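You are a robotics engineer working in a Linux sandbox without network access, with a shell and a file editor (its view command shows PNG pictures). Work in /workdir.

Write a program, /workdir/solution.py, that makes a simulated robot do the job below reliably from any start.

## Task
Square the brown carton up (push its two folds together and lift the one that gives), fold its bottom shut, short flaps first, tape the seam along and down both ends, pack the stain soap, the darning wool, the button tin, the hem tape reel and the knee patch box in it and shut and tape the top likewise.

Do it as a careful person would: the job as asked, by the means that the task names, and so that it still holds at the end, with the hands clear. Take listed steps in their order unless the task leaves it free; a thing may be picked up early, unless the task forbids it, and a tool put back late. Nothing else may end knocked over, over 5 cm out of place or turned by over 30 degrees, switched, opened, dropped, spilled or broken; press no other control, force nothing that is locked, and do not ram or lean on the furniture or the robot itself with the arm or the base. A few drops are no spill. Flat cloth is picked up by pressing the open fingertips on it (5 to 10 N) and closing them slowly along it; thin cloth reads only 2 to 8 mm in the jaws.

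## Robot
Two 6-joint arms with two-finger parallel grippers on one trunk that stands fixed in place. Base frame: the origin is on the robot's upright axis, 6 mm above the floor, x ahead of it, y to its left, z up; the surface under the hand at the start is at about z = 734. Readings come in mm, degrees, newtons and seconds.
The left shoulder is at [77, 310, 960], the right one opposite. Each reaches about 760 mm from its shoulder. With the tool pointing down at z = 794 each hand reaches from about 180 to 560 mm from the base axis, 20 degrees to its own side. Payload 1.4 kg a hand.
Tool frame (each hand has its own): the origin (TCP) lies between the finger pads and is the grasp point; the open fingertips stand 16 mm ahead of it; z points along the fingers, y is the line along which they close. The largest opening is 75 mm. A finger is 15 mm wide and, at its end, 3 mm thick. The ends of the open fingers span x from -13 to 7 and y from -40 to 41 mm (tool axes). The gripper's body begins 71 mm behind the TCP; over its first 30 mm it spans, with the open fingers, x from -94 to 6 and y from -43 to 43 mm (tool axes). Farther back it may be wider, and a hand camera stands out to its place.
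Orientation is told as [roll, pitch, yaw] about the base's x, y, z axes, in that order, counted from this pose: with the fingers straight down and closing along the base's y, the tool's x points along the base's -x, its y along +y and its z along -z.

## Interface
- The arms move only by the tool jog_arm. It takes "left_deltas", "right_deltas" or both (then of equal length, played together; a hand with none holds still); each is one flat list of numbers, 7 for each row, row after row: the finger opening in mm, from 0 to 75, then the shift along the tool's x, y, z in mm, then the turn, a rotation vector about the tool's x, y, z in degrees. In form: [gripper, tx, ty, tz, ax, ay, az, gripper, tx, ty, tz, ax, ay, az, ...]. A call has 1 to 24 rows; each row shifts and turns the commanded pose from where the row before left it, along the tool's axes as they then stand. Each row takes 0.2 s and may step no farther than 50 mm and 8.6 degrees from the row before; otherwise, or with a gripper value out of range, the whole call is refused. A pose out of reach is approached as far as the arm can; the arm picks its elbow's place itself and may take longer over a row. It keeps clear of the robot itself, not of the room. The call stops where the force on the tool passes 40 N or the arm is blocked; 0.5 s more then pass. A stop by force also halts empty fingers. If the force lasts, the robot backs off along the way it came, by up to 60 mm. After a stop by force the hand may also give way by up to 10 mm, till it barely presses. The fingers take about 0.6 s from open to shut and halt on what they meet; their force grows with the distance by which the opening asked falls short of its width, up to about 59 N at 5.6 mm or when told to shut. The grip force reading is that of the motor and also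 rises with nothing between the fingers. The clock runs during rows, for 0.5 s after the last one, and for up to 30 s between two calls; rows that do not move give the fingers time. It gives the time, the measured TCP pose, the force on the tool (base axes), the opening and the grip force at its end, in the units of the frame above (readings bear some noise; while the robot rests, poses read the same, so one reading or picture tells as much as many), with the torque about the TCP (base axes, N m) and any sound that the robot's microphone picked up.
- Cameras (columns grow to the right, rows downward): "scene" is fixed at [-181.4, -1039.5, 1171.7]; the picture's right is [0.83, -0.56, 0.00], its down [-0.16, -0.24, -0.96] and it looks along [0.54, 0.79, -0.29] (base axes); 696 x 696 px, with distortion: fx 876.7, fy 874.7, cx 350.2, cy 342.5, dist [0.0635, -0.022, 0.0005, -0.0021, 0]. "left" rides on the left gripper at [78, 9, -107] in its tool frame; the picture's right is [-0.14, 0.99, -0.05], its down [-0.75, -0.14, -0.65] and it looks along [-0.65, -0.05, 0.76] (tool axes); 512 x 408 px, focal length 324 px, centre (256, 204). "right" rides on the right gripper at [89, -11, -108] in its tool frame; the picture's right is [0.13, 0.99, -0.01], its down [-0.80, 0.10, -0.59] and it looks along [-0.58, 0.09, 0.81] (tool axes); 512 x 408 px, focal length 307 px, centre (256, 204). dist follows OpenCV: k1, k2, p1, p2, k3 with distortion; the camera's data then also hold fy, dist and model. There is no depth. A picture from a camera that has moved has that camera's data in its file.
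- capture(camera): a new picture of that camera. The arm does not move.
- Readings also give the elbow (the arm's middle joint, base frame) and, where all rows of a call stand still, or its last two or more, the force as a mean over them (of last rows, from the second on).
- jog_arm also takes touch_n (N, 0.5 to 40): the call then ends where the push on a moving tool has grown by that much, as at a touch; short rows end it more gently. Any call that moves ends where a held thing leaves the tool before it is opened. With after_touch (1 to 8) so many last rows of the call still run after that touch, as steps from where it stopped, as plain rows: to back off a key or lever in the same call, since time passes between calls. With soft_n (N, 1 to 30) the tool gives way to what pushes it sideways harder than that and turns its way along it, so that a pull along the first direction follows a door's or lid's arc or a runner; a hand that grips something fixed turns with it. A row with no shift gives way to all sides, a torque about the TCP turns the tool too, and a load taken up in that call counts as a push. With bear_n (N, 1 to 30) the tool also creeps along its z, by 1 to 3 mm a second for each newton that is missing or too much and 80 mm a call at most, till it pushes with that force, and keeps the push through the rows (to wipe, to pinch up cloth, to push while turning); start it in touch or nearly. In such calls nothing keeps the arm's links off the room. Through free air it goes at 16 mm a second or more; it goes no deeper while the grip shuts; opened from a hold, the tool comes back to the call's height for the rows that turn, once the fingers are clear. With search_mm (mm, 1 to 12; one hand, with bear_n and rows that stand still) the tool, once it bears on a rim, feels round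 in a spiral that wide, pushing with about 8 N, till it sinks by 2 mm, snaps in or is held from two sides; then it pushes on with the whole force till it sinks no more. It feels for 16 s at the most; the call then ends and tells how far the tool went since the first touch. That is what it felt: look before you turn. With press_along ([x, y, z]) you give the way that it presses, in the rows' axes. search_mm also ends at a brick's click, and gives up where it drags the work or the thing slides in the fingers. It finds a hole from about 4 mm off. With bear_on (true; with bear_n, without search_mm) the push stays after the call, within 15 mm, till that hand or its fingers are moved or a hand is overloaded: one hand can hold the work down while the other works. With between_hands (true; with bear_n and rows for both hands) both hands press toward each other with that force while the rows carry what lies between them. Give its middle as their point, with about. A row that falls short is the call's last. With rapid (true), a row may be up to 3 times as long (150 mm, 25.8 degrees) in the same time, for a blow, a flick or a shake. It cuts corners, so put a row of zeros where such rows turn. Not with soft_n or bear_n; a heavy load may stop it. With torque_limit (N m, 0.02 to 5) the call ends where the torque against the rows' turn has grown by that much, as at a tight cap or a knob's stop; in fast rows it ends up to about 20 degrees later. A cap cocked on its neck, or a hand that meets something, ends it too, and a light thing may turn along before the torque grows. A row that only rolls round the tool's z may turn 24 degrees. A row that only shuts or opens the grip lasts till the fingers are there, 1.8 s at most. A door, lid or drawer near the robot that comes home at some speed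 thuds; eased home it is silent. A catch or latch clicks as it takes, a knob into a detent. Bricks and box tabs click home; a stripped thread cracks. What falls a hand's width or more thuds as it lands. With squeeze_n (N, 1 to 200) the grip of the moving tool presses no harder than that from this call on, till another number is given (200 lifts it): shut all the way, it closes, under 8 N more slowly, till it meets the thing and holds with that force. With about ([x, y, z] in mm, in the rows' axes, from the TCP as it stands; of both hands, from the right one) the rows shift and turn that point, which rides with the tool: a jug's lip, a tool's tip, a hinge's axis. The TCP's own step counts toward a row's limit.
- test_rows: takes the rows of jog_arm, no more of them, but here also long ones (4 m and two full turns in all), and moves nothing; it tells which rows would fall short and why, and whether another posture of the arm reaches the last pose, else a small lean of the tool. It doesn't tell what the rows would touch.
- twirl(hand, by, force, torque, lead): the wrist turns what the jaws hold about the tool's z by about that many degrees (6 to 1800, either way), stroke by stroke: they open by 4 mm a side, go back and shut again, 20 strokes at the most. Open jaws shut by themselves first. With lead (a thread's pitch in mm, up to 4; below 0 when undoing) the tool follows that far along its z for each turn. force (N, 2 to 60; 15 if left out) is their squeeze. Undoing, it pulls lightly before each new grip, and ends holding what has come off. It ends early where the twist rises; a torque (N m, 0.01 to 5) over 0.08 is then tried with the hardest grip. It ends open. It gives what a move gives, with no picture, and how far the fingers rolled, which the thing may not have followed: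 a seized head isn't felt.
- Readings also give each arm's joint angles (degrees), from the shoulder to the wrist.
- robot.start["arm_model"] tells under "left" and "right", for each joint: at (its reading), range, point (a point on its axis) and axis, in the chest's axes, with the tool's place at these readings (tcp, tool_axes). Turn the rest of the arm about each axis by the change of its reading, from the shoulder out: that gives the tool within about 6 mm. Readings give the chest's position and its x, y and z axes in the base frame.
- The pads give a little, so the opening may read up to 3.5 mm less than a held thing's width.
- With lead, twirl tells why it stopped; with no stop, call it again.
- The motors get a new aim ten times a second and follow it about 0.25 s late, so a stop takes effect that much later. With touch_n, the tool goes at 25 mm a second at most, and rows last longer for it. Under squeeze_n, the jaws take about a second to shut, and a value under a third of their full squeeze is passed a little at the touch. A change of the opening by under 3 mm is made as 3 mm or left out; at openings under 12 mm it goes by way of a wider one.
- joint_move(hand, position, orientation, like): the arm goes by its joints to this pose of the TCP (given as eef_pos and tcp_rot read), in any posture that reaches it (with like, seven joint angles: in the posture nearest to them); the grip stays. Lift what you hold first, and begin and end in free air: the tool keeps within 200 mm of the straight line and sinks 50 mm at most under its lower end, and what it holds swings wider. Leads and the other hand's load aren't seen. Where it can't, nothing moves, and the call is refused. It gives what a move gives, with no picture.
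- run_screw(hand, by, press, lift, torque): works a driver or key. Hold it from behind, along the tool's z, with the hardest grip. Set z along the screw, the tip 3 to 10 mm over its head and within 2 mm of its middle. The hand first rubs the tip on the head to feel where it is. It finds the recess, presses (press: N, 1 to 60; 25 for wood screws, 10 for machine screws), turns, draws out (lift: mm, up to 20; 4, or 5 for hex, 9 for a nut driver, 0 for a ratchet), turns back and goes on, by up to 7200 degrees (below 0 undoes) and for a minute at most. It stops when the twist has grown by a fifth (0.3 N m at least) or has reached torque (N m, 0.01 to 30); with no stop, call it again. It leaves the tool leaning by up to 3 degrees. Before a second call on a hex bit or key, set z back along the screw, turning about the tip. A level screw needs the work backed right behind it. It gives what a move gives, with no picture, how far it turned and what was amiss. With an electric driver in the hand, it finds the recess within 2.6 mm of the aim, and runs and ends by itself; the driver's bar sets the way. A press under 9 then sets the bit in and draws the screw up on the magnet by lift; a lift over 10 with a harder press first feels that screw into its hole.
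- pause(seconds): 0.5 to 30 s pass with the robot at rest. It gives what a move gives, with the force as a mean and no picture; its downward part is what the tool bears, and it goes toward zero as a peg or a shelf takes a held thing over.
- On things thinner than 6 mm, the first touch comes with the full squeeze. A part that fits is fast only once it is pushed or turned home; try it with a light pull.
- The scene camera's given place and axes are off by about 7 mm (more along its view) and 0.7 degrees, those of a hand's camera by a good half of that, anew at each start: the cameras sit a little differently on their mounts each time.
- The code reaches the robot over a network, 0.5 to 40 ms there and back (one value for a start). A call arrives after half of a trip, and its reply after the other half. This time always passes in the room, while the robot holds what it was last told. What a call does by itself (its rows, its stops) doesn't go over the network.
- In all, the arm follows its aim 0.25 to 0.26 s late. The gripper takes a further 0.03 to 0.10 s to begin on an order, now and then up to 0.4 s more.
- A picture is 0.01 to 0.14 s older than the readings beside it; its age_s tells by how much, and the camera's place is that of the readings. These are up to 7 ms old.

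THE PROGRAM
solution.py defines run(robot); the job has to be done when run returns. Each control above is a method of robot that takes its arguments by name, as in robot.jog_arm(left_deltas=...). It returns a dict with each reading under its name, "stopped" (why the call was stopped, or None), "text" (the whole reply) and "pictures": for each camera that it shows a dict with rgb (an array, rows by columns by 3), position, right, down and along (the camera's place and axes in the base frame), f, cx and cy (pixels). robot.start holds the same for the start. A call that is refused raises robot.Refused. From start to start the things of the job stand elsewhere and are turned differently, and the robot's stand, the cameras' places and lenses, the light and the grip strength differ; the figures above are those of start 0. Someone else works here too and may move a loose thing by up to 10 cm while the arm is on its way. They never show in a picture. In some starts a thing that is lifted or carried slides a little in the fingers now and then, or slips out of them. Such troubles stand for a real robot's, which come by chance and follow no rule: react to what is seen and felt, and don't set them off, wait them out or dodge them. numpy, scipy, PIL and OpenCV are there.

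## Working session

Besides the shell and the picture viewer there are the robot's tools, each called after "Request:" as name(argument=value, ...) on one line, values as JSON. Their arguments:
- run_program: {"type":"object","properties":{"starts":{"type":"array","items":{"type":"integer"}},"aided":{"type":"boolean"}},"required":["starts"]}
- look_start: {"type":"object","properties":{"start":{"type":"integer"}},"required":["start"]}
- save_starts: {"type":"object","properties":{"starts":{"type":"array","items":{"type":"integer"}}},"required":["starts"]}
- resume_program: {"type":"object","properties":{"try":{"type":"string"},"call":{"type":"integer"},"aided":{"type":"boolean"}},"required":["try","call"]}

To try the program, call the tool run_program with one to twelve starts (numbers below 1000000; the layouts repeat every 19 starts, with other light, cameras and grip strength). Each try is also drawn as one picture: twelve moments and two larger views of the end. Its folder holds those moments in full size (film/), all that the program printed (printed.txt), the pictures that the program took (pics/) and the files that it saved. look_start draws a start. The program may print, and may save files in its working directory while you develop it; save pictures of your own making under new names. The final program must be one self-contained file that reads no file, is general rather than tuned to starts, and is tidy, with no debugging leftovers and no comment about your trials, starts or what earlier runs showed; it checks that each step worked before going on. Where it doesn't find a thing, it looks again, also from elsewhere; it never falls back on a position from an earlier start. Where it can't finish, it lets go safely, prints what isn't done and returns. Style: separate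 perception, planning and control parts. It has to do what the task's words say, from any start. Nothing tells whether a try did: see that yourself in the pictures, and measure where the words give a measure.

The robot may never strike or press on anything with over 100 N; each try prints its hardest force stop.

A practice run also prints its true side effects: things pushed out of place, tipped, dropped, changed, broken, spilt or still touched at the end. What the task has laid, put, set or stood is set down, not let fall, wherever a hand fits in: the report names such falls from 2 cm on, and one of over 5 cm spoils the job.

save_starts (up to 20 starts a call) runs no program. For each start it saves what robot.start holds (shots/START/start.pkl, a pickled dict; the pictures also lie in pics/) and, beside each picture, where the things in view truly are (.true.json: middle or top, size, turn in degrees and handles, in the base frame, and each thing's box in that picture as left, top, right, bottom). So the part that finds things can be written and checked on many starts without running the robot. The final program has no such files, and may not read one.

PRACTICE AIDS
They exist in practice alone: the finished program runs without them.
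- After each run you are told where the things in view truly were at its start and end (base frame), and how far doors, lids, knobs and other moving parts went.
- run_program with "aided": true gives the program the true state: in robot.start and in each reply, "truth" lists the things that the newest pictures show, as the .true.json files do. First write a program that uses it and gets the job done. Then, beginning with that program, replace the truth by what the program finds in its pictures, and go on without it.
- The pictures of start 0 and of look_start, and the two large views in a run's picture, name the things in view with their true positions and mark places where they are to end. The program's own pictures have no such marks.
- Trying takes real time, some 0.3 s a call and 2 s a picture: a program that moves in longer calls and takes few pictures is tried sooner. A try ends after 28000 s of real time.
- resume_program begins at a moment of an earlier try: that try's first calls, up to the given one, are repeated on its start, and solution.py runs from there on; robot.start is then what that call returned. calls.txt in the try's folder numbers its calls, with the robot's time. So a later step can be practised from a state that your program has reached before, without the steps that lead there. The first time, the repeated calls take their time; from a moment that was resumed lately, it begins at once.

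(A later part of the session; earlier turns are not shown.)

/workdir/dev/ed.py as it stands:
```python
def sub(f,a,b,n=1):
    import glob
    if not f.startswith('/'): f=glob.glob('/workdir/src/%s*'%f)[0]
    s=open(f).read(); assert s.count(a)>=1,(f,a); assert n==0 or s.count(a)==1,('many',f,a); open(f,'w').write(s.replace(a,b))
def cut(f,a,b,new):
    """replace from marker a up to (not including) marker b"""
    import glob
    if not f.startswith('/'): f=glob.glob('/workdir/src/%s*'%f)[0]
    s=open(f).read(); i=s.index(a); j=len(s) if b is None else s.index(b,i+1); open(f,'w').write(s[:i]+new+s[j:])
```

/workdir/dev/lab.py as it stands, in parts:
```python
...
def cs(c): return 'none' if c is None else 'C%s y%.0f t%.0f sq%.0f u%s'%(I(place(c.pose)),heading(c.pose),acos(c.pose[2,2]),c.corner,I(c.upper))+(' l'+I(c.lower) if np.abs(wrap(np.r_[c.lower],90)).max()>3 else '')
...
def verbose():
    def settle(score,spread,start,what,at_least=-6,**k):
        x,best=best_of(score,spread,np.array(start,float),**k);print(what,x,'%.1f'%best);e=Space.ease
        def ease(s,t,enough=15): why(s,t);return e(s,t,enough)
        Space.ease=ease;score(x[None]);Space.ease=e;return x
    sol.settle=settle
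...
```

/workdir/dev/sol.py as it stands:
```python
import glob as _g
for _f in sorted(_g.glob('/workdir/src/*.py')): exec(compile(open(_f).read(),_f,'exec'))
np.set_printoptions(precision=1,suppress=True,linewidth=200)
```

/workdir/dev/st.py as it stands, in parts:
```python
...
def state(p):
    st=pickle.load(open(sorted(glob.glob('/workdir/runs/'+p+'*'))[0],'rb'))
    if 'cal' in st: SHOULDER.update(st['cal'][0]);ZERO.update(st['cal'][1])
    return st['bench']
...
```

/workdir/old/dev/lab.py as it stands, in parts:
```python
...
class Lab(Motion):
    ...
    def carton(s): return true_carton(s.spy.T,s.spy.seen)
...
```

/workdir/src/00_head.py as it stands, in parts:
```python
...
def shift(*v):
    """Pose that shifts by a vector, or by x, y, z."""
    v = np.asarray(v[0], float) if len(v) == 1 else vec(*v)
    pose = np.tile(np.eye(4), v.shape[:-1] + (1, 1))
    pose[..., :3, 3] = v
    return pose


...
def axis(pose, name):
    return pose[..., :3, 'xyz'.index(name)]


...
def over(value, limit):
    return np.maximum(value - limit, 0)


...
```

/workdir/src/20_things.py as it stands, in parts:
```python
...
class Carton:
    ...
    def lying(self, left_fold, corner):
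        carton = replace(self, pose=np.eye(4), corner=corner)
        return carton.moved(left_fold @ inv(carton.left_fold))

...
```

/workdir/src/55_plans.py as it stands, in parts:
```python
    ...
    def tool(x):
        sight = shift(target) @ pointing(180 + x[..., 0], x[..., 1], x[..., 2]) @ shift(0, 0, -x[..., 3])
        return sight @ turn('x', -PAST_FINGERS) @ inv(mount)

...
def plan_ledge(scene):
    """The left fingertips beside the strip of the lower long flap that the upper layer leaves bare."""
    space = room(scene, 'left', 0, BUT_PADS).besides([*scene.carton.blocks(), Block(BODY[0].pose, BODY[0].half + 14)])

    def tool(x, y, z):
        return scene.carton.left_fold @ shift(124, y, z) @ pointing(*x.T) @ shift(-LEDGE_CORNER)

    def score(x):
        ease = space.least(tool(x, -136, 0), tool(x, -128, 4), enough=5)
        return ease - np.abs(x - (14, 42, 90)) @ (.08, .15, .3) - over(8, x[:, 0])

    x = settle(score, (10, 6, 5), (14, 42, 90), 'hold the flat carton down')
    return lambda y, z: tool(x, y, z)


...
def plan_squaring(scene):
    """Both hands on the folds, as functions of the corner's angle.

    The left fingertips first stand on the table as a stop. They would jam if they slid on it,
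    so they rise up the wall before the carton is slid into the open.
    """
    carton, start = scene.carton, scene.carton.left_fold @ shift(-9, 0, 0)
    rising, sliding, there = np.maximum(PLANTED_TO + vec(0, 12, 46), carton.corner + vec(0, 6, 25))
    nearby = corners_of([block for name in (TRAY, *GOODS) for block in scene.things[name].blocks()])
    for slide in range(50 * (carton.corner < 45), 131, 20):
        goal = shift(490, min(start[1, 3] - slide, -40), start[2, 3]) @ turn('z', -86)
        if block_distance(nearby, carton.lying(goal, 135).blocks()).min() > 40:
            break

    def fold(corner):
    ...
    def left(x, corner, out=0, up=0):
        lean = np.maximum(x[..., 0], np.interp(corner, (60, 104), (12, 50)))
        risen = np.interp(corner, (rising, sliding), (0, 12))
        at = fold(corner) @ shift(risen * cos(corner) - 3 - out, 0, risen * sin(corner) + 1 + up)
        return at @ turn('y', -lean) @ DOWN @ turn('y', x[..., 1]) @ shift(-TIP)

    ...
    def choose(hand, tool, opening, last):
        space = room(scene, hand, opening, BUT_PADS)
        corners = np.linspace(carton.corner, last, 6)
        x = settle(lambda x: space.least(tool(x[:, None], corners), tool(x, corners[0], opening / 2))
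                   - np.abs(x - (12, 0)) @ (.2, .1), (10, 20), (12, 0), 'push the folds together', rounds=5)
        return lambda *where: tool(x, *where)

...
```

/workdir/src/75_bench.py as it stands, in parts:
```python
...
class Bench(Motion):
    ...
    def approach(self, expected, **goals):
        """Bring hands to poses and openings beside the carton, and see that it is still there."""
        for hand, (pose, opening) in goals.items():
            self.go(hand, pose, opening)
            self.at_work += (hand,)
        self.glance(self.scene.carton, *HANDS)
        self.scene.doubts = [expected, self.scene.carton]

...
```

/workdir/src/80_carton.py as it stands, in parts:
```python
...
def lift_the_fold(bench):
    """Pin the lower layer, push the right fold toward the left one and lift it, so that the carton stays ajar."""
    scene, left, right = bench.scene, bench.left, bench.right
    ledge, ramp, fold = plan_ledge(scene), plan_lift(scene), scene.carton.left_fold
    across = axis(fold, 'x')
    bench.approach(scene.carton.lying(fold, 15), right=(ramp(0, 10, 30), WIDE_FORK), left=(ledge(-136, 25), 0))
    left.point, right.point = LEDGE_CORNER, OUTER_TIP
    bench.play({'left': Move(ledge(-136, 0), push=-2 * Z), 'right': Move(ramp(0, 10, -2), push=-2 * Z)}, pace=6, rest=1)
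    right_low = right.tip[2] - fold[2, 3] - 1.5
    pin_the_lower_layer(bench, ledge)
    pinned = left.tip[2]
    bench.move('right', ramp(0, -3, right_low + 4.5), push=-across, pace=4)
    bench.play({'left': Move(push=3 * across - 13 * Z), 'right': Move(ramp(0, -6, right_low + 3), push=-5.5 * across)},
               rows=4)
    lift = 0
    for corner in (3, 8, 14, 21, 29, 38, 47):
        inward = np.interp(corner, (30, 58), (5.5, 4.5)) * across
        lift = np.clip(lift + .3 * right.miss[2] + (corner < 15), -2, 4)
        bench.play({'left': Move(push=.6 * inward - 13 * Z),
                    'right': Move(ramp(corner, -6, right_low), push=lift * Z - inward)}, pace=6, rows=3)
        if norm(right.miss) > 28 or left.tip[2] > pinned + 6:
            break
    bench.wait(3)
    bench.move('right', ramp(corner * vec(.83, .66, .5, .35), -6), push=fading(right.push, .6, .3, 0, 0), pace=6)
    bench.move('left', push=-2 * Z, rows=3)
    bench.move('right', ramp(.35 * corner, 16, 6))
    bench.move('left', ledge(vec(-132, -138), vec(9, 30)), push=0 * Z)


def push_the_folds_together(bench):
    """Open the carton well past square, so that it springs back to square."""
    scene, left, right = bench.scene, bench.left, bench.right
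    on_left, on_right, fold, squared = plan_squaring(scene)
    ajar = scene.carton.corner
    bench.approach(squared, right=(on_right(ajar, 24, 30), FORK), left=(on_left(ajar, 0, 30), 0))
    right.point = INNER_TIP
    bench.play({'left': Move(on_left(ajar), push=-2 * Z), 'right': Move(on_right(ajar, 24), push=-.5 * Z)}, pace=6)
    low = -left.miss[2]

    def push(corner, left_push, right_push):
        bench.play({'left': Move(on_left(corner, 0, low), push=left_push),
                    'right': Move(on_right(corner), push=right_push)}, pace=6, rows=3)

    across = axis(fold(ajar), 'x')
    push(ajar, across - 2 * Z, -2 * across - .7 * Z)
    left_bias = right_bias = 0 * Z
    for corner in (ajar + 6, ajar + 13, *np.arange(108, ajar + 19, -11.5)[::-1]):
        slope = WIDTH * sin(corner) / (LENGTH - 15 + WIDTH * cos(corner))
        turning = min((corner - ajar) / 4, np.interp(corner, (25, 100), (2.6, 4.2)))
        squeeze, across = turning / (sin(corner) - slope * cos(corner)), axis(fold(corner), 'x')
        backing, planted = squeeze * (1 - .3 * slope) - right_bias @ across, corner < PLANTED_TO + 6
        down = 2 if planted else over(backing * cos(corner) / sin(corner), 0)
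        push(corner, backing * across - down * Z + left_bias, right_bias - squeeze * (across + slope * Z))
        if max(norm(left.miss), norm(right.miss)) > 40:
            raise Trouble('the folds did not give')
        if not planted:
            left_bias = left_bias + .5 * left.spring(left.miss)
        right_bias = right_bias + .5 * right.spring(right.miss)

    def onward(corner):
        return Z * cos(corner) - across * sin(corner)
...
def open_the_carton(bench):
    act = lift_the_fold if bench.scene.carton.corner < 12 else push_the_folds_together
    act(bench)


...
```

```bash
cd /workdir; f(){ dev/seg 073 $1 $2 $3 230 | grep -E "pin_the|lift_the|push_the|!!|find_carton" | sed -E 's/ u\[[^]]*\]//; s/ t(89|90|91) / /; s/ g[0-9]+//g; s/_the_?//' | cut -c1-150; }; echo 50; f 50 60 150; echo 56; f 56 60 140
```

```text
50
69 lift:32 L[367 -153 741] m[5 -4 2] F[4 -4 -6] R[485 -389 743] m[-1 2 -2] F[0 1 -4]
70 pin:13 L[382 -153 747] m[-3 -3 1] F[0 0 0]
71 pin:14 C[528 -172 752] y-75 sq2 L[390 -151 748] m[1 -1 1] F[1 0 -1]
72 pin:15 L[390 -150 744] m[1 -1 0] F[0 0 -4]
73 pin:18 L[389 -152 744] m[2 1 1] F[0 0 -13]
74 lift:36 R[481 -375 745] m[-1 0 1] F[0 1 0]
75 lift:37 L[388 -154 744] m[3 3 1] F[0 -1 -11] R[481 -373 745] m[-2 1 0] F[-2 5 1]
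76 lift:43 L[387 -155 744] m[4 4 1] F[0 -2 -11] R[481 -372 746] m[-2 0 3] F[-2 5 3]
77 lift:43 C[528 -170 764] y-75 sq11 L[387 -155 744] m[4 4 1] F[0 -2 -11] R[481 -370 769] m[-2 -1 -7] F[-2 5 2]
78 lift:43 C[527 -169 770] y-75 sq16 L[387 -155 744] m[4 4 1] F[0 -2 -11] R[480 -367 781] m[-2 -1 -3] F[-2 5 1]
79 lift:43 C[526 -166 779] y-75 sq23 L[387 -155 744] m[4 4 1] F[0 -2 -11] R[478 -360 798] m[-2 -2 -4] F[-2 5 1]
80 lift:43 C[525 -162 787] y-75 sq30 L[387 -155 744] m[4 4 1] F[0 -2 -11] R[475 -352 815] m[-1 -2 -1] F[-2 5 0]
81 lift:43 C[522 -155 799] y-75 t92 sq40 L[388 -154 743] m[3 2 2] F[0 -1 -11] R[468 -338 836] m[2 -5 -3] F[-1 4 -2]
82 lift:43 C[518 -147 809] y-75 t93 sq50 L[388 -154 743] m[3 3 2] F[0 -1 -11] R[461 -321 851] m[5 -6 -2] F[-1 4 -1]
84 lift:48 C[527 -168 774] y-75 sq19 R[480 -368 785] m[-2 2 0] F[0 0 0]
85 lift:49 L[391 -153 745] m[0 2 0] F[-2 3 1]
86 lift:50 R[484 -388 790] m[0 1 1] F[0 0 1]
87 lift:51 L[368 -158 771] m[2 0 3] F[1 0 -1]
92 == find_carton C[525 -168 770] y-75 sq20 (0.7s) 
100 == find_carton C[524 -168 770] y-75 sq20 (0.4s) 
103 push:61 C[528 -172 769] y-75 sq12 L[466 22 746] m[7 -4 -3] F[2 -1 -5] R[559 -306 788] m[4 -3 11] F[0 -1 3]
104 push:69 C[527 -163 765] y-76 sq11 L[467 22 746] m[6 -4 -1] F[2 -2 -4] R[550 -279 793] m[7 -7 5] F[0 0 3]
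105 push:77 C[533 -178 765] y-76 sq12 L[473 1 752] m[0 17 -6] F[1 -3 -1] R[537 -251 810] m[19 -29 3] F[1 -1 4]
106 push:77 C[533 -181 765] y-76 sq12 L[476 -5 755] m[-3 23 -9] F[0 -1 0] R[537 -246 827] m[16 -26 2] F[1 0 4]
107 push:77 C[533 -180 765] y-76 sq12 L[474 -3 754] m[-1 21 -8] F[-1 2 -1] R[541 -247 846] m[10 -15 -4] F[2 -1 1]
108 push:77 L[465 17 746] m[8 1 0] F[0 2 -3] R[546 -249 862] m[0 7 2] F[1 0 -1]
109 push:77 L[466 20 747] m[9 -7 9] F[0 2 1] R[542 -229 878] m[-2 10 2] F[2 0 0]
110 push:77 L[481 10 753] m[-2 -14 5] F[0 0 0] R[537 -220 890] m[-14 5 2] F[0 -1 1]
111 push:77 L[487 -15 756] m[-3 -5 1] F[-1 0 2] R[519 -214 896] m[-9 8 2] F[0 0 1]
112 push:77 C[535 -185 765] y-76 sq12 L[494 -32 759] m[-4 -4 -1] F[0 -1 0] R[507 -200 896] m[-6 4 2] F[0 -1 1]
113 push:77 L[490 -34 758] m[-1 1 -1] F[0 -1 0] R[502 -173 890] m[-3 4 2] F[0 -1 1]
114 push:91 L[490 -34 759] m[-1 1 -2] F[0 0 -1] R[502 -171 889] m[-3 2 3] F[-1 0 2]
115 push:93 C[534 -185 765] y-76 sq12 L[468 6 796] m[-5 1 -3] F[-1 0 0]
117 push:96 C[534 -185 765] y-76 sq12 R[495 -153 880] m[3 2 4] F[0 0 -1]
118 push:96 R[493 -138 865] m[4 3 9] F[0 0 -1]
119 push:96 R[491 -122 853] m[4 1 8] F[0 0 0]
120 push:96 C[535 -185 765] y-75 sq12 R[491 -113 841] m[4 2 8] F[0 0 -1]
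121 push:98 R[521 -216 894] m[0 2 -1] F[0 1 0]
122 push:99 R[525 -224 924] m[-1 1 0] F[0 0 0]
126 == find_carton C[532 -185 760] y-75 sq12 (0.7s) 
133 lift:32 L[384 -158 741] m[2 -5 2] F[1 -1 -3] R[487 -400 743] m[-1 2 -1] F[0 0 -2]
134 pin:13 L[393 -159 746] m[-1 -3 2] F[0 0 0]
135 pin:14 C[539 -186 766] y-76 sq13 L[405 -156 749] m[0 -2 1] F[0 0 0]
136 pin:15 C[539 -186 766] y-77 sq13 L[405 -157 744] m[-1 -1 1] F[-1 1 -2]
137 pin:18 L[404 -159 743] m[1 0 1] F[-1 1 -11]
138 lift:36 R[478 -383 746] m[5 -2 3] F[1 0 2]
139 lift:37 C[539 -185 768] y-76 sq14 L[402 -161 743] m[3 3 2] F[-2 0 -9] R[476 -363 748] m[6 -20 0] F[-1 1 3]
140 lift:43 C[538 -184 773] y-76 sq19 L[403 -161 743] m[2 3 2] F[-2 0 -9] R[468 -356 755] m[14 -27 -3] F[0 0 3]
142 lift:48 C[539 -185 768] y-76 sq15 R[482 -370 747] m[1 -13 0] F[0 -2 2]
143 lift:49 C[539 -185 768] y-76 sq14 L[404 -161 744] m[1 3 0] F[-3 4 2]
144 lift:50 C[539 -185 768] y-77 sq14 R[487 -405 752] m[1 1 0] F[0 0 1]
145 lift:51 C[539 -185 768] y-76 sq14 L[384 -164 771] m[0 1 1] F[-1 1 1]
56
70 lift:32 C[435 -353 753] y-91 sq2 L[292 -286 743] m[3 -6 2] F[2 -5 -5] R[328 -546 748] m[1 1 -4] F[0 0 -3]
71 pin:13 L[306 -290 753] m[-3 -2 -2] F[0 -1 -1]
72 pin:14 C[439 -354 754] y-92 sq2 L[314 -291 747] m[2 -1 3] F[0 0 0]
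73 pin:15 L[314 -292 747] m[2 0 1] F[0 0 -4]
74 pin:18 L[311 -293 746] m[4 1 1] F[0 0 -13]
75 lift:36 R[330 -533 749] m[0 1 5] F[0 1 1]
76 lift:37 C[440 -349 754] y-91 sq2 L[312 -294 746] m[4 2 1] F[1 -3 -14] R[333 -529 749] m[-4 0 3] F[-1 5 1]
77 lift:43 C[440 -345 757] y-91 sq5 L[309 -295 746] m[6 3 2] F[1 -4 -14] R[334 -525 756] m[-4 -4 1] F[-1 4 4]
78 lift:43 C[439 -340 766] y-92 sq12 L[309 -295 746] m[7 3 1] F[1 -4 -14] R[331 -517 774] m[-1 -10 -4] F[-1 4 2]
79 lift:43 C[439 -337 775] y-92 sq18 L[309 -295 746] m[7 3 1] F[1 -4 -14] R[331 -513 791] m[-1 -12 -6] F[-1 4 1]
80 lift:43 C[439 -335 781] y-92 sq24 L[309 -295 746] m[7 3 1] F[1 -4 -14] R[332 -508 804] m[-2 -11 -2] F[-1 4 0]
81 lift:43 C[439 -330 790] y-92 sq31 L[309 -295 746] m[7 3 1] F[1 -4 -14] R[332 -499 821] m[-2 -12 0] F[-1 3 2]
82 lift:43 C[439 -323 800] y-92 sq40 L[309 -295 746] m[7 3 1] F[1 -3 -14] R[333 -485 841] m[-2 -13 -1] F[-1 3 0]
83 lift:43 C[439 -315 808] y-92 sq49 L[310 -295 746] m[6 3 1] F[1 -4 -14] R[333 -468 857] m[-1 -14 0] F[-1 2 0]
85 lift:48 C[439 -337 775] y-92 sq19 R[329 -522 787] m[1 -1 1] F[0 0 0]
86 lift:49 L[311 -295 747] m[5 3 0] F[1 -1 -3]
87 lift:50 R[331 -546 793] m[-1 1 1] F[0 0 1]
88 lift:51 L[294 -291 774] m[0 0 1] F[-1 2 1]
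93 == find_carton C[436 -338 770] y-92 sq19 (0.7s) 
98 push:61 C[439 -338 773] y-92 sq17 L[437 -138 749] m[4 -6 -5] F[2 -2 -3] R[432 -483 798] m[0 -1 1] F[0 0 0]
99 push:69 C[441 -324 772] y-92 sq17 L[440 -138 750] m[1 -7 -1] F[1 -2 -2] R[432 -462 797] m[1 2 1] F[0 2 -1]
100 push:77 C[442 -321 780] y-91 sq23 L[438 -139 750] m[3 -6 -2] F[1 -7 -3] R[435 -456 813] m[-2 2 0] F[0 6 -1]
101 push:77 C[443 -317 790] y-91 sq32 L[438 -139 750] m[3 -6 -1] F[1 -9 -3] R[437 -446 832] m[-4 -1 -3] F[-1 8 -1]
102 push:77 C[444 -312 797] y-91 sq38 L[438 -139 750] m[3 -6 -1] F[1 -8 -3] R[438 -437 846] m[-4 1 -3] F[0 7 -3]
103 push:77 C[444 -302 808] y-91 sq50 L[438 -139 750] m[3 -6 -1] F[1 -7 -3] R[438 -417 869] m[-4 1 -5] F[-1 6 -4]
104 push:77 C[444 -288 818] y-91 sq63 L[438 -139 751] m[3 -11 9] F[1 -6 -3] R[439 -389 888] m[-3 -2 -7] F[0 5 -5]
105 push:77 C[446 -278 823] y-90 sq71 L[439 -137 749] m[19 -28 11] F[7 -12 -8] R[442 -370 895] m[18 -10 -2] F[1 4 -6]
108 push:77 C[468 -278 825] y-84 sq76 L[445 -145 748] m[0 0 1] F[0 0 -1] R[474 -364 900] m[0 0 0] F[0 0 0]
!! Setback: a move was cut short (stopped in row 6 (left hand): the force on the tool passed its limit at 45 N (the readings are from after the stop);
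114 == find_carton C[454 -299 777] y-83 sq24 (0.7s) 
119 push:61 C[457 -299 779] y-83 sq22 L[427 -105 744] m[4 -5 0] F[1 -1 -4] R[470 -443 810] m[1 0 0] F[0 0 0]
120 push:69 C[458 -285 779] y-84 sq22 L[427 -104 744] m[4 -6 0] F[1 -2 -4] R[466 -420 811] m[3 1 0] F[0 3 -3]
121 push:77 C[458 -281 788] y-84 sq30 L[426 -104 744] m[5 -6 0] F[1 -6 -4] R[466 -412 827] m[2 0 -3] F[0 5 -2]
122 push:77 C[458 -276 796] y-84 sq37 L[425 -105 744] m[6 -5 1] F[2 -8 -4] R[467 -401 843] m[0 -1 -4] F[-1 7 -3]
123 push:77 C[457 -263 810] y-84 sq52 L[426 -104 744] m[5 -6 1] F[1 -6 -4] R[465 -376 871] m[-1 -2 -6] F[0 6 -3]
124 push:77 C[456 -251 818] y-84 sq63 L[426 -105 744] m[6 -11 11] F[1 -6 -2] R[463 -352 888] m[-2 -2 -6] F[0 5 -5]
125 push:77 C[462 -253 821] y-84 sq68 L[432 -111 744] m[19 -33 12] F[3 -9 -2] R[468 -349 892] m[5 -9 2] F[0 3 -3]
126 push:77 C[490 -272 826] y-86 sq80 L[466 -144 743] m[5 -27 13] F[3 -11 -2] R[491 -354 901] m[-3 -5 -2] F[0 2 -5]
127 push:77 C[508 -296 831] y-92 sq112 L[498 -204 758] m[-9 6 -1] F[0 -4 1] R[499 -349 899] m[2 -10 0] F[0 0 -3]
128 push:77 C[503 -287 822] y-90 sq120 L[488 -204 757] m[2 8 -1] F[0 -2 1] R[494 -329 887] m[5 -3 5] F[0 0 -3]
129 push:91 C[504 -286 817] y-91 sq118 L[494 -197 757] m[-5 1 -1] F[-1 0 -1] R[495 -328 885] m[4 -4 8] F[0 0 -2]
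130 push:93 C[504 -287 817] y-91 sq119 L[489 -156 802] m[-2 -1 1] F[0 0 0]
133 push:96 C[504 -278 811] y-91 sq127 R[494 -312 873] m[4 -2 12] F[0 0 -1]
134 push:96 C[503 -272 806] y-91 sq132 R[493 -302 865] m[3 4 10] F[0 0 0]
135 push:96 C[504 -265 804] y-91 sq135 R[494 -293 859] m[2 9 2] F[1 2 -2]
136 push:96 C[505 -257 804] y-91 sq135 R[496 -284 860] m[-1 11 -9] F[1 3 -5]
137 push:98 C[502 -294 826] y-92 sq100 R[482 -355 902] m[-6 -3 -7] F[-1 0 -2]
138 push:99 C[503 -308 826] y-93 sq88 R[480 -364 925] m[-4 -4 -1] F[-1 -1 0]
```

```bash
cd /workdir; ls runs/073_start60/s_*; cat dev/st.py; dev/py - <<'E'
import sys; sys.path.insert(0,'/workdir/dev')
from st import *
import lab,sol
lab.verbose()
for s in ['073_start60/s_0062','072_start37/s_0062','072_start41/s_0062','073_start56/s_0064']:
    try: sc=state(s)['scene']
    except Exception as e: print(e); continue
    print(s,lab.cs(sc.carton)); sol.plan_ledge(sc)
E
```

```text
runs/073_start60/s_0002.pkl
runs/073_start60/s_0062.pkl
runs/073_start60/s_0067.pkl
runs/073_start60/s_0069.pkl
runs/073_start60/s_0071.pkl
runs/073_start60/s_0073.pkl
runs/073_start60/s_0075.pkl
runs/073_start60/s_0077.pkl
from sol import *
import sol,lab,pickle,glob
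from lab import I,cs
np.set_printoptions(precision=1,suppress=True,linewidth=170)
def state(p):
    st=pickle.load(open(sorted(glob.glob('/workdir/runs/'+p+'*'))[0],'rb'))
    if 'cal' in st: SHOULDER.update(st['cal'][0]);ZERO.update(st['cal'][1])
    return st['bench']
def dry(k,n=0):
    fs=sorted(glob.glob('/workdir/view/dry/%d_*.pkl'%k),key=lambda f:int(f.split('_')[-1][:-4]));return [s for s in (pickle.load(open(f,'rb')) for f in fs) if s][n]
073_start60/s_0062 C[402 -297 738] y-100 t89 sq2 u[0 0 0 0]
hold the flat carton down [ 0.4 34.2 85.3] -6.4
l [275 -202 745] q [-62 54 21 -36 -30 106] room 12 floor 19 block 5 (#28 None ball [-84 -33 -80 12]) all 5
l [283 -203 749] q [-61 54 20 -35 -30 107] room 11 floor 22 block 13 (#28 None ball [-84 -33 -80 12]) all 13
072_start37/s_0062 C[430 -353 736] y-91 t90 sq2 u[0 0 0 0]
hold the flat carton down [ 3.  42.  91.8] -1.4
l [289 -281 743] q [-69 63 -6 -14 -14 106] room 12 floor 23 block 5 (#28 None ball [-84 -33 -80 12]) all 5
l [297 -281 747] q [-68 63 -7 -13 -14 106] room 12 floor 26 block 13 (#28 None ball [-84 -33 -80 12]) all 13
072_start41/s_0062 C[402 -297 753] y-100 t90 sq2 u[0 0 0 0]
hold the flat carton down [ 1.2 31.9 85.9] -5.6
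l [276 -201 759] q [-62 53 24 -40 -30 105] room 13 floor 14 block 5 (#28 None ball [-84 33 -80 12]) all 5
l [284 -203 763] q [-61 52 23 -38 -31 106] room 12 floor 18 block 13 (#28 None ball [-84 33 -80 12]) all 13
073_start56/s_0064 C[431 -354 749] y-91 t89 sq2 u[0 0 0 0]
hold the flat carton down [ 4.4 42.1 93. ] -0.3
l [290 -282 758] q [-69 61 -6 -12 -13 105] room 13 floor 23 block 5 (#28 None ball [-84 -33 -80 12]) all 5
l [298 -282 762] q [-68 61 -7 -11 -13 106] room 12 floor 27 block 13 (#28 None ball [-84 -33 -80 12]) all 13
```

```bash
cd /workdir; cat > /tmp/e2.py <<'E'
import sys; sys.path.insert(0,'/workdir/dev')
from ed import *
sub('55',"BODY[0].half + 14","BODY[0].half + 10")
sub('55',"'hold the flat carton down')","'hold the flat carton down', -15)")
sub('80',"on_right(ajar, 24, 30)","on_right(ajar, 36, 30)")
sub('80',"on_right(ajar, 24)","on_right(ajar, 36)")
sub('55',"tool(x, corners[0], opening / 2))","tool(x, corners[0], .8 * opening))")
sub('55',"(rising, sliding), (0, 12))","(rising, sliding), (0, 14))")
sub('80',"""        down = 2 if planted else over(backing * cos(corner) / sin(corner), 0)
        push(corner, backing * across - down * Z + left_bias,""","""        push(corner, backing * across - 2 * planted * Z + left_bias,""")
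# lifting from ajar
sub('80',"""    across = axis(fold, 'x')
    bench.approach(scene.carton.lying(fold, 15)""","""    across, ajar = axis(fold, 'x'), over(scene.carton.corner, 5)
    bench.approach(scene.carton.lying(fold, 18)""")
sub('80',"ramp(0, -3, right_low + 4.5)","ramp(ajar, -3, right_low + 4.5)")
sub('80',"ramp(0, -6, right_low + 3)","ramp(ajar, -6, right_low + 3)")
sub('80',"for corner in (3, 8, 14, 21, 29, 38, 47):","for corner in np.maximum((3, 8, 14, 21, 29, 38, 47), ajar + 3):")
sub('80',"corner < 12 else","corner < 14 else")
E
dev/py /tmp/e2.py; grep -h -A1 "lift_the:5[01]" runs/07[23]*/log.txt >/dev/null; for f in runs/067* runs/07[23]*; do grep -m3 "== find_carton" $f/log.txt | grep -o "sq[0-9]*" | tr '\n' ' '; echo -n "| "; done; dev/use "until='stand_the_carton_up',real='all',calls=170"
```

```text
sq21 sq84 sq85 | sq20 sq83 sq84 | sq19 sq83 sq86 | sq21 sq21 sq88 | sq21 sq87 sq88 | sq22 sq87 sq88 | sq2 sq21 sq71 | sq2 sq2 sq2 | sq21 sq82 sq83 | sq20 sq83 sq85 | sq21 sq85 sq85 | sq20 sq86 sq85 | sq1 sq20 sq85 | sq20 sq84 sq84 | sq20 sq20 sq12 | sq2 sq20 sq86 | sq2 sq20 sq85 | sq19 sq24 sq88 | sq2 sq2 sq2 | sq19 sq87 | 
```

Request:
run_program(starts=[56,60,50,53,54,74], aided=true)

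```text
start 56: the program ran to its end; ended at 256 s after 123 calls; force stops 0; side effects: none; picture: runs/074_start56/film.png
truly, at the start (base frame, mm): stain soap middle [422.0, 54.0, 767.0], turned -92.0 degrees; brown carton inside top [391.0, -277.0, 826.0], turned -91.0 degrees; darning wool middle [478.0, -37.0, 773.0], turned -136.0 degrees; button tin middle [393.0, -18.0, 767.0], turned 170.0 degrees; hem tape reel middle [502.0, 55.0, 767.0], turned 165.0 degrees; knee patch box middle [588.0, -9.0, 764.0], turned 116.0 degrees; brown carton left bottom flap middle [351.0, -242.0, 755.0], turned to 0.0 degrees (shut 90.0, open 0.0); brown carton front bottom flap middle [347.0, -277.0, 749.0], turned to 0.0 degrees (shut 90.0, open 0.0); brown carton back bottom flap middle [345.0, -427.0, 758.0], turned to 0.0 degrees (shut 90.0, open 0.0); brown carton left wall middle [436.0, -243.0, 755.0], turned to 2.0 degrees (shut 90.0, open 0.0); brown carton right bottom flap middle [349.0, -462.0, 752.0], turned to -0.0 degrees (shut 90.0, open 0.0); brown carton back wall middle [434.0, -428.0, 758.0], turned to 178.0 degrees (shut 90.0, open 0.0); brown carton right wall middle [434.0, -463.0, 752.0], turned to 2.0 degrees (shut 90.0, open 0.0); brown carton left top flap middle [521.0, -244.0, 755.0], turned to 0.0 degrees (shut 90.0, open 0.0); brown carton front top flap middle [525.0, -279.0, 749.0], turned to 0.0 degrees (shut 90.0, open 0.0); brown carton back top flap middle [523.0, -429.0, 758.0], turned to 0.0 degrees (shut 90.0, open 0.0)
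truly, at the end (base frame, mm): brown carton middle [498.0, -307.0, 749.0], turned -91.0 degrees; stain soap middle [422.0, 54.0, 767.0], turned -92.0 degrees; brown carton inside top [454.0, -307.0, 826.0], turned -91.0 degrees; darning wool middle [478.0, -37.0, 773.0], turned -136.0 degrees; button tin middle [393.0, -18.0, 767.0], turned 170.0 degrees; hem tape reel middle [502.0, 55.0, 767.0], turned 165.0 degrees; knee patch box middle [588.0, -9.0, 764.0], turned 116.0 degrees; brown carton back bottom flap middle [409.0, -310.0, 903.0], turned to -0.8 degrees (shut 90.0, open 0.0); brown carton back wall middle [498.0, -311.0, 903.0], turned to 91.5 degrees (shut 90.0, open 0.0); brown carton right bottom flap middle [412.0, -419.0, 826.0], turned to 1.2 degrees (shut 90.0, open 0.0); brown carton right wall middle [497.0, -421.0, 826.0], turned to 88.5 degrees (shut 90.0, open 0.0); brown carton left bottom flap middle [414.0, -197.0, 826.0], turned to 1.2 degrees (shut 90.0, open 0.0); brown carton back top flap middle [587.0, -312.0, 903.0], turned to 0.0 degrees (shut 90.0, open 0.0); brown carton left wall middle [499.0, -197.0, 826.0], turned to 88.5 degrees (shut 90.0, open 0.0); brown carton right top flap middle [582.0, -422.0, 826.0], turned to -0.0 degrees (shut 90.0, open 0.0); brown carton front bottom flap middle [409.0, -306.0, 750.0], turned to 0.9 degrees (shut 90.0, open 0.0)
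truly, parts that move: brown carton left bottom flap turns from 90 (shut) to 0 (open) degrees: 0 at the start, 0 to 3.2 on the way, 1.2 at the end; brown carton front bottom flap turns from 90 (shut) to 0 (open) degrees: 0 at the start, -0.1 to 4 on the way, 0.9 at the end; brown carton back bottom flap turns from 90 (shut) to 0 (open) degrees: 0 at the start, -0.8 to 0 on the way, -0.8 at the end; brown carton left wall turns from 90 (shut) to 0 (open) degrees: 2 at the start, 2 to 135 on the way, 88.5 at the end; brown carton right bottom flap turns from 90 (shut) to 0 (open) degrees: -0 at the start, -0 to 3.9 on the way, 1.2 at the end; brown carton back wall turns from 90 (shut) to 0 (open) degrees: 178 at the start, 45 to 178 on the way, 91.5 at the end; brown carton right wall turns from 90 (shut) to 0 (open) degrees: 2 at the start, 2 to 135 on the way, 88.5 at the end; brown carton left top flap turns from 90 (shut) to 0 (open) degrees: 0 at the start, 0 to 0 on the way, -0 at the end

start 60: the program ran to its end; ended at 257 s after 122 calls; force stops 0; side effects: none; picture: runs/074_start60/film.png
truly, at the start (base frame, mm): brown carton middle [419.0, -223.0, 735.0], turned -99.0 degrees; stain soap middle [578.0, 30.0, 753.0], turned 43.0 degrees; brown carton inside top [375.0, -216.0, 811.0], turned -99.0 degrees; darning wool middle [480.0, -8.0, 759.0], turned 47.0 degrees; button tin middle [387.0, -15.0, 752.0], turned -169.0 degrees; hem tape reel middle [507.0, 75.0, 753.0], turned 131.0 degrees; knee patch box middle [390.0, 68.0, 750.0], turned -131.0 degrees; brown carton left bottom flap middle [341.0, -175.0, 741.0], turned to 0.0 degrees (shut 90.0, open 0.0); brown carton front bottom flap middle [332.0, -209.0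, 735.0], turned to 0.0 degrees (shut 90.0, open 0.0); brown carton left wall middle [425.0, -188.0, 741.0], turned to 2.0 degrees (shut 90.0, open 0.0); brown carton back bottom flap middle [307.0, -356.0, 744.0], turned to 0.0 degrees (shut 90.0, open 0.0); brown carton back wall middle [395.0, -371.0, 744.0], turned to 178.0 degrees (shut 90.0, open 0.0); brown carton right bottom flap middle [305.0, -392.0, 737.0], turned to -0.0 degrees (shut 90.0, open 0.0); brown carton left top flap middle [509.0, -202.0, 741.0], turned to 0.0 degrees (shut 90.0, open 0.0); goods board middle [489.0, 31.0, 736.0], turned -82.0 degrees; brown carton front top flap middle [507.0, -237.0, 735.0], turned to 0.0 degrees (shut 90.0, open 0.0)
truly, at the end (base frame, mm): brown carton middle [501.0, -249.0, 735.0], turned -91.0 degrees; stain soap middle [578.0, 30.0, 753.0], turned 43.0 degrees; brown carton inside top [457.0, -248.0, 811.0], turned -91.0 degrees; darning wool middle [480.0, -8.0, 759.0], turned 47.0 degrees; button tin middle [387.0, -15.0, 752.0], turned -169.0 degrees; hem tape reel middle [507.0, 75.0, 753.0], turned 131.0 degrees; knee patch box middle [390.0, 68.0, 750.0], turned -131.0 degrees; brown carton back bottom flap middle [412.0, -264.0, 888.0], turned to -0.6 degrees (shut 90.0, open 0.0); brown carton right bottom flap middle [414.0, -367.0, 811.0], turned to 1.3 degrees (shut 90.0, open 0.0); brown carton back wall middle [501.0, -265.0, 887.0], turned to 96.2 degrees (shut 90.0, open 0.0); brown carton right wall middle [499.0, -369.0, 811.0], turned to 83.8 degrees (shut 90.0, open 0.0); brown carton left bottom flap middle [418.0, -145.0, 811.0], turned to 1.3 degrees (shut 90.0, open 0.0); brown carton back top flap middle [590.0, -266.0,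 887.0], turned to 0.0 degrees (shut 90.0, open 0.0); brown carton left wall middle [503.0, -145.0, 811.0], turned to 83.8 degrees (shut 90.0, open 0.0); brown carton right top flap middle [584.0, -370.0, 811.0], turned to -0.0 degrees (shut 90.0, open 0.0); brown carton front bottom flap middle [412.0, -248.0, 735.0], turned to 1.2 degrees (shut 90.0, open 0.0)
truly, parts that move: brown carton left bottom flap turns from 90 (shut) to 0 (open) degrees: 0 at the start, -1.8 to 2.2 on the way, 1.3 at the end; brown carton front bottom flap turns from 90 (shut) to 0 (open) degrees: 0 at the start, -0.1 to 2.1 on the way, 1.2 at the end; brown carton left wall turns from 90 (shut) to 0 (open) degrees: 2 at the start, 2 to 135 on the way, 83.8 at the end; brown carton back bottom flap turns from 90 (shut) to 0 (open) degrees: 0 at the start, -2.4 to 0 on the way, -0.6 at the end; brown carton back wall turns from 90 (shut) to 0 (open) degrees: 178 at the start, 45 to 178 on the way, 96.2 at the end; brown carton right bottom flap turns from 90 (shut) to 0 (open) degrees: -0 at the start, -0 to 5.7 on the way, 1.3 at the end; brown carton left top flap turns from 90 (shut) to 0 (open) degrees: 0 at the start, 0 to 0 on the way, -0 at the end; brown carton front top flap turns from 90 (shut) to 0 (open) degrees: 0 at the start, 0 to 0.1 on the way, 0.1 at the end

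start 50: the program ran to its end; ended at 270 s after 126 calls; force stops 0; side effects: none; picture: runs/074_start50/film.png
truly, at the start (base frame, mm): brown carton middle [501.0, -103.0, 747.0], turned -72.0 degrees; stain soap middle [471.0, 104.0, 766.0], turned 63.0 degrees; brown carton inside top [458.0, -116.0, 824.0], turned -72.0 degrees; darning wool middle [544.0, 156.0, 772.0], turned -100.0 degrees; button tin middle [365.0, 136.0, 765.0], turned 44.0 degrees; hem tape reel middle [462.0, 220.0, 766.0], turned -154.0 degrees; knee patch box middle [366.0, 221.0, 763.0], turned -150.0 degrees; brown carton left bottom flap middle [409.0, -95.0, 754.0], turned to 0.0 degrees (shut 90.0, open 0.0); brown carton front bottom flap middle [416.0, -130.0, 747.0], turned to 0.0 degrees (shut 90.0, open 0.0); goods board middle [460.0, 156.0, 749.0], turned -99.0 degrees; brown carton left wall middle [490.0, -69.0, 754.0], turned to 2.0 degrees (shut 90.0, open 0.0); brown carton back bottom flap middle [462.0, -272.0, 756.0], turned to 0.0 degrees (shut 90.0, open 0.0); brown carton right bottom flap middle [476.0, -305.0, 750.0], turned to -0.0 degrees (shut 90.0, open 0.0); brown carton back wall middle [547.0, -245.0, 756.0], turned to 178.0 degrees (shut 90.0, open 0.0); brown carton left top flap middle [571.0, -43.0, 754.0], turned to 0.0 degrees (shut 90.0, open 0.0); brown carton front top flap middle [585.0, -75.0, 747.0], turned to 0.0 degrees (shut 90.0, open 0.0)
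truly, at the end (base frame, mm): brown carton middle [515.0, -157.0, 747.0], turned -85.0 degrees; stain soap middle [472.0, 111.0, 766.0], turned 65.0 degrees; darning wool middle [543.0, 166.0, 772.0], turned -98.0 degrees; button tin middle [364.0, 139.0, 765.0], turned 46.0 degrees; knee patch box middle [362.0, 224.0, 763.0], turned -148.0 degrees; brown carton back bottom flap middle [427.0, -171.0, 902.0], turned to -0.9 degrees (shut 90.0, open 0.0); brown carton right bottom flap middle [441.0, -278.0, 824.0], turned to 1.1 degrees (shut 90.0, open 0.0); brown carton back wall middle [516.0, -163.0, 901.0], turned to 92.4 degrees (shut 90.0, open 0.0); brown carton right wall middle [526.0, -271.0, 824.0], turned to 87.6 degrees (shut 90.0, open 0.0); brown carton left bottom flap middle [421.0, -56.0, 824.0], turned to 0.0 degrees (shut 90.0, open 0.0); brown carton left wall middle [505.0, -48.0, 824.0], turned to 87.6 degrees (shut 90.0, open 0.0); brown carton front bottom flap middle [427.0, -165.0, 748.0], turned to 0.9 degrees (shut 90.0, open 0.0); brown carton back top flap middle [604.0, -155.0, 901.0], turned to 0.0 degrees (shut 90.0, open 0.0); brown carton right top flap middle [610.0, -263.0, 824.0], turned to -0.0 degrees (shut 90.0, open 0.0); goods board middle [459.0, 163.0, 749.0], turned -97.0 degrees; brown carton left top flap middle [590.0, -41.0, 824.0], turned to 1.3 degrees (shut 90.0, open 0.0)
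truly, parts that move: brown carton left bottom flap turns from 90 (shut) to 0 (open) degrees: 0 at the start, 0 to 0 on the way, 0 at the end; brown carton front bottom flap turns from 90 (shut) to 0 (open) degrees: 0 at the start, 0 to 2.4 on the way, 0.9 at the end; brown carton left wall turns from 90 (shut) to 0 (open) degrees: 2 at the start, 2 to 135 on the way, 87.6 at the end; brown carton back bottom flap turns from 90 (shut) to 0 (open) degrees: 0 at the start, -1 to 0 on the way, -0.9 at the end; brown carton right bottom flap turns from 90 (shut) to 0 (open) degrees: -0 at the start, -0.1 to 4.2 on the way, 1.1 at the end; brown carton back wall turns from 90 (shut) to 0 (open) degrees: 178 at the start, 45 to 178 on the way, 92.4 at the end; brown carton left top flap turns from 90 (shut) to 0 (open) degrees: 0 at the start, 0 to 1.4 on the way, 1.3 at the end; brown carton front top flap turns from 90 (shut) to 0 (open) degrees: 0 at the start, 0 to 0 on the way, 0 at the end

start 53: the program ran to its end; ended at 256 s after 122 calls; force stops 0; side effects: none; picture: runs/074_start53/film.png
truly, at the start (base frame, mm): brown carton middle [484.0, -26.0, 740.0], turned -86.0 degrees; stain soap middle [343.0, 260.0, 758.0], turned 78.0 degrees; brown carton inside top [440.0, -29.0, 816.0], turned -86.0 degrees; darning wool middle [426.0, 162.0, 764.0], turned -151.0 degrees; button tin middle [346.0, 158.0, 757.0], turned -164.0 degrees; hem tape reel middle [424.0, 247.0, 758.0], turned 105.0 degrees; knee patch box middle [516.0, 197.0, 755.0], turned -19.0 degrees; brown carton left bottom flap middle [397.0, 3.0, 746.0], turned to 0.0 degrees (shut 90.0, open 0.0); brown carton front bottom flap middle [396.0, -33.0,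 740.0], turned to 0.0 degrees (shut 90.0, open 0.0); brown carton back bottom flap middle [407.0, -182.0, 749.0], turned to 0.0 degrees (shut 90.0, open 0.0); goods board middle [433.0, 205.0, 741.0], turned -84.0 degrees; brown carton left wall middle [481.0, 9.0, 746.0], turned to 2.0 degrees (shut 90.0, open 0.0); brown carton right bottom flap middle [414.0, -217.0, 742.0], turned to -0.0 degrees (shut 90.0, open 0.0); brown carton back wall middle [496.0, -175.0, 749.0], turned to 178.0 degrees (shut 90.0, open 0.0); brown carton right wall middle [499.0, -210.0, 742.0], turned to 2.0 degrees (shut 90.0, open 0.0); brown carton left top flap middle [566.0, 16.0, 746.0], turned to 0.0 degrees (shut 90.0, open 0.0)
truly, at the end (base frame, mm): brown carton middle [507.0, -138.0, 740.0], turned -89.0 degrees; stain soap middle [343.0, 260.0, 758.0], turned 78.0 degrees; darning wool middle [426.0, 162.0, 764.0], turned -151.0 degrees; button tin middle [346.0, 158.0, 757.0], turned -164.0 degrees; hem tape reel middle [424.0, 247.0, 758.0], turned 105.0 degrees; brown carton back bottom flap middle [419.0, -145.0, 894.0], turned to -0.7 degrees (shut 90.0, open 0.0); brown carton right bottom flap middle [425.0, -254.0, 816.0], turned to 1.2 degrees (shut 90.0, open 0.0); brown carton back wall middle [508.0, -143.0, 893.0], turned to 92.0 degrees (shut 90.0, open 0.0); brown carton right wall middle [510.0, -253.0, 816.0], turned to 88.0 degrees (shut 90.0, open 0.0); brown carton left bottom flap middle [420.0, -31.0, 817.0], turned to 0.0 degrees (shut 90.0, open 0.0); brown carton left wall middle [505.0, -29.0, 817.0], turned to 88.0 degrees (shut 90.0, open 0.0); brown carton back top flap middle [596.0, -142.0, 893.0], turned to 0.0 degrees (shut 90.0, open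 0.0); brown carton right top flap middle [595.0, -251.0, 816.0], turned to -0.0 degrees (shut 90.0, open 0.0); brown carton front bottom flap middle [419.0, -140.0, 740.0], turned to 0.0 degrees (shut 90.0, open 0.0); goods board middle [433.0, 205.0, 741.0], turned -84.0 degrees; brown carton left top flap middle [590.0, -27.0, 817.0], turned to 0.0 degrees (shut 90.0, open 0.0)
truly, parts that move: brown carton left bottom flap turns from 90 (shut) to 0 (open) degrees: 0 at the start, 0 to 0 on the way, 0 at the end; brown carton front bottom flap turns from 90 (shut) to 0 (open) degrees: 0 at the start, 0 to 0.6 on the way, 0 at the end; brown carton back bottom flap turns from 90 (shut) to 0 (open) degrees: 0 at the start, -0.7 to 0 on the way, -0.7 at the end; brown carton left wall turns from 90 (shut) to 0 (open) degrees: 2 at the start, 2 to 135 on the way, 88 at the end; brown carton right bottom flap turns from 90 (shut) to 0 (open) degrees: -0 at the start, -0 to 3.7 on the way, 1.2 at the end; brown carton back wall turns from 90 (shut) to 0 (open) degrees: 178 at the start, 45 to 178 on the way, 92 at the end; brown carton right wall turns from 90 (shut) to 0 (open) degrees: 2 at the start, 2 to 135 on the way, 88 at the end; brown carton left top flap turns from 90 (shut) to 0 (open) degrees: 0 at the start, 0 to 0 on the way, 0 at the end

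start 54: the program ran to its end; ended at 250 s after 122 calls; force stops 0; side effects: none; picture: runs/074_start54/film.png
truly, at the start (base frame, mm): brown carton middle [509.0, -170.0, 751.0], turned -62.0 degrees; stain soap middle [485.0, 70.0, 769.0], turned -114.0 degrees; brown carton inside top [470.0, -192.0, 828.0], turned -62.0 degrees; darning wool middle [406.0, 144.0, 775.0], turned -109.0 degrees; button tin middle [380.0, 80.0, 769.0], turned 62.0 degrees; hem tape reel middle [519.0, 144.0, 769.0], turned 68.0 degrees; knee patch box middle [599.0, 106.0, 766.0], turned 24.0 degrees; brown carton left bottom flap middle [417.0, -180.0, 758.0], turned to 0.0 degrees (shut 90.0, open 0.0); brown carton front bottom flap middle [431.0, -213.0, 751.0], turned to 0.0 degrees (shut 90.0, open 0.0); brown carton left wall middle [492.0, -139.0, 758.0], turned to 2.0 degrees (shut 90.0, open 0.0); brown carton back bottom flap middle [502.0, -344.0, 760.0], turned to 0.0 degrees (shut 90.0, open 0.0); brown carton left top flap middle [567.0, -99.0, 758.0], turned to 0.0 degrees (shut 90.0, open 0.0); brown carton front top flap middle [587.0, -128.0, 751.0], turned to 0.0 degrees (shut 90.0, open 0.0); brown carton right bottom flap middle [522.0, -373.0, 754.0], turned to -0.0 degrees (shut 90.0, open 0.0); brown carton back wall middle [580.0, -302.0, 760.0], turned to 178.0 degrees (shut 90.0, open 0.0); goods board middle [496.0, 116.0, 752.0], turned -90.0 degrees
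truly, at the end (base frame, mm): brown carton middle [529.0, -214.0, 751.0], turned -79.0 degrees; stain soap middle [485.0, 70.0, 769.0], turned -114.0 degrees; brown carton inside top [485.0, -223.0, 828.0], turned -79.0 degrees; darning wool middle [406.0, 144.0, 775.0], turned -109.0 degrees; button tin middle [380.0, 80.0, 769.0], turned 62.0 degrees; hem tape reel middle [519.0, 144.0, 769.0], turned 68.0 degrees; knee patch box middle [599.0, 106.0, 766.0], turned 24.0 degrees; brown carton back bottom flap middle [443.0, -238.0, 905.0], turned to -0.8 degrees (shut 90.0, open 0.0); brown carton right bottom flap middle [468.0, -343.0, 828.0], turned to 1.0 degrees (shut 90.0, open 0.0); brown carton back wall middle [530.0, -220.0, 905.0], turned to 92.5 degrees (shut 90.0, open 0.0); brown carton left bottom flap middle [424.0, -124.0, 828.0], turned to -0.0 degrees (shut 90.0, open 0.0); brown carton left wall middle [508.0, -107.0, 828.0], turned to 87.5 degrees (shut 90.0, open 0.0); brown carton right wall middle [552.0, -327.0, 828.0], turned to 87.5 degrees (shut 90.0, open 0.0); brown carton front bottom flap middle [442.0, -231.0, 752.0], turned to 1.0 degrees (shut 90.0, open 0.0); brown carton back top flap middle [617.0, -203.0, 905.0], turned to 0.0 degrees (shut 90.0, open 0.0); brown carton left top flap middle [591.0, -91.0, 828.0], turned to 0.7 degrees (shut 90.0, open 0.0)
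truly, parts that move: brown carton left bottom flap turns from 90 (shut) to 0 (open) degrees: 0 at the start, 0 to 0 on the way, -0 at the end; brown carton front bottom flap turns from 90 (shut) to 0 (open) degrees: 0 at the start, -0.5 to 3.3 on the way, 1 at the end; brown carton left wall turns from 90 (shut) to 0 (open) degrees: 2 at the start, 2 to 135 on the way, 87.5 at the end; brown carton back bottom flap turns from 90 (shut) to 0 (open) degrees: 0 at the start, -0.9 to 0 on the way, -0.8 at the end; brown carton left top flap turns from 90 (shut) to 0 (open) degrees: 0 at the start, 0 to 0.7 on the way, 0.7 at the end; brown carton front top flap turns from 90 (shut) to 0 (open) degrees: 0 at the start, 0 to 0.3 on the way, 0.3 at the end; brown carton right bottom flap turns from 90 (shut) to 0 (open) degrees: -0 at the start, -0 to 5 on the way, 1 at the end; brown carton back wall turns from 90 (shut) to 0 (open) degrees: 178 at the start, 45 to 178 on the way, 92.5 at the end

start 74: the program ran to its end; ended at 248 s after 123 calls; force stops 0; side effects: none; picture: runs/074_start74/film.png
truly, at the start (base frame, mm): stain soap middle [552.0, 25.0, 769.0], turned 116.0 degrees; brown carton inside top [416.0, -274.0, 828.0], turned -82.0 degrees; darning wool middle [460.0, -3.0, 775.0], turned 54.0 degrees; button tin middle [363.0, 1.0, 769.0], turned -107.0 degrees; hem tape reel middle [461.0, 111.0, 769.0], turned 20.0 degrees; knee patch box middle [378.0, 88.0, 766.0], turned -180.0 degrees; brown carton left bottom flap middle [372.0, -245.0, 758.0], turned to 0.0 degrees (shut 90.0, open 0.0); brown carton front bottom flap middle [372.0, -280.0, 751.0], turned to 0.0 degrees (shut 90.0, open 0.0); brown carton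 left wall middle [456.0, -234.0, 758.0], turned to 2.0 degrees (shut 90.0, open 0.0); brown carton back bottom flap middle [392.0, -429.0, 760.0], turned to 0.0 degrees (shut 90.0, open 0.0); brown carton right bottom flap middle [401.0, -463.0, 754.0], turned to -0.0 degrees (shut 90.0, open 0.0); brown carton back wall middle [480.0, -417.0, 760.0], turned to 178.0 degrees (shut 90.0, open 0.0); brown carton left top flap middle [540.0, -222.0, 758.0], turned to 0.0 degrees (shut 90.0, open 0.0); brown carton front top flap middle [548.0, -257.0, 751.0], turned to 0.0 degrees (shut 90.0, open 0.0); brown carton right wall middle [485.0, -452.0, 754.0], turned to 2.0 degrees (shut 90.0, open 0.0); brown carton back top flap middle [568.0, -405.0, 760.0], turned to 0.0 degrees (shut 90.0, open 0.0)
truly, at the end (base frame, mm): brown carton middle [506.0, -353.0, 751.0], turned -88.0 degrees; stain soap middle [552.0, 25.0, 769.0], turned 116.0 degrees; brown carton inside top [461.0, -354.0, 828.0], turned -88.0 degrees; darning wool middle [460.0, -3.0, 775.0], turned 54.0 degrees; button tin middle [363.0, 1.0, 769.0], turned -107.0 degrees; hem tape reel middle [461.0, 111.0, 769.0], turned 20.0 degrees; knee patch box middle [378.0, 88.0, 766.0], turned -180.0 degrees; brown carton back bottom flap middle [417.0, -349.0, 905.0], turned to -0.8 degrees (shut 90.0, open 0.0); brown carton back wall middle [505.0, -346.0, 905.0], turned to 87.6 degrees (shut 90.0, open 0.0); brown carton right bottom flap middle [424.0, -463.0, 828.0], turned to 1.2 degrees (shut 90.0, open 0.0); brown carton right wall middle [509.0, -462.0, 828.0], turned to 92.4 degrees (shut 90.0, open 0.0); brown carton left bottom flap middle [417.0, -241.0, 828.0], turned to 1.3 degrees (shut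 90.0, open 0.0); brown carton back top flap middle [594.0, -344.0, 905.0], turned to 0.0 degrees (shut 90.0, open 0.0); brown carton front bottom flap middle [417.0, -356.0, 751.0], turned to 0.0 degrees (shut 90.0, open 0.0); brown carton left wall middle [502.0, -238.0, 828.0], turned to 92.4 degrees (shut 90.0, open 0.0); brown carton right top flap middle [594.0, -459.0, 828.0], turned to -0.0 degrees (shut 90.0, open 0.0)
truly, parts that move: brown carton left bottom flap turns from 90 (shut) to 0 (open) degrees: 0 at the start, 0 to 2.4 on the way, 1.3 at the end; brown carton front bottom flap turns from 90 (shut) to 0 (open) degrees: 0 at the start, -0.1 to 1.7 on the way, 0 at the end; brown carton left wall turns from 90 (shut) to 0 (open) degrees: 2 at the start, 2 to 135 on the way, 92.4 at the end; brown carton back bottom flap turns from 90 (shut) to 0 (open) degrees: 0 at the start, -0.8 to 0.6 on the way, -0.8 at the end; brown carton right bottom flap turns from 90 (shut) to 0 (open) degrees: -0 at the start, -0.1 to 3.7 on the way, 1.2 at the end; brown carton back wall turns from 90 (shut) to 0 (open) degrees: 178 at the start, 45 to 178 on the way, 87.6 at the end; brown carton left top flap turns from 90 (shut) to 0 (open) degrees: 0 at the start, 0 to 0 on the way, 0 at the end; brown carton front top flap turns from 90 (shut) to 0 (open) degrees: 0 at the start, 0 to 0 on the way, 0 at the end
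```

```bash
cd /workdir; dev/py - <<'E'
import sys; sys.path.insert(0,'/workdir/dev')
from ed import *
sub('55',"shift(-9, 0, 0)","shift(-6, 0, 0)")
sub('80',"on_right(ajar, 36","on_right(ajar, 33",0)
E
dev/use "real='all',calls=1400"
```

```text
(no output)
```

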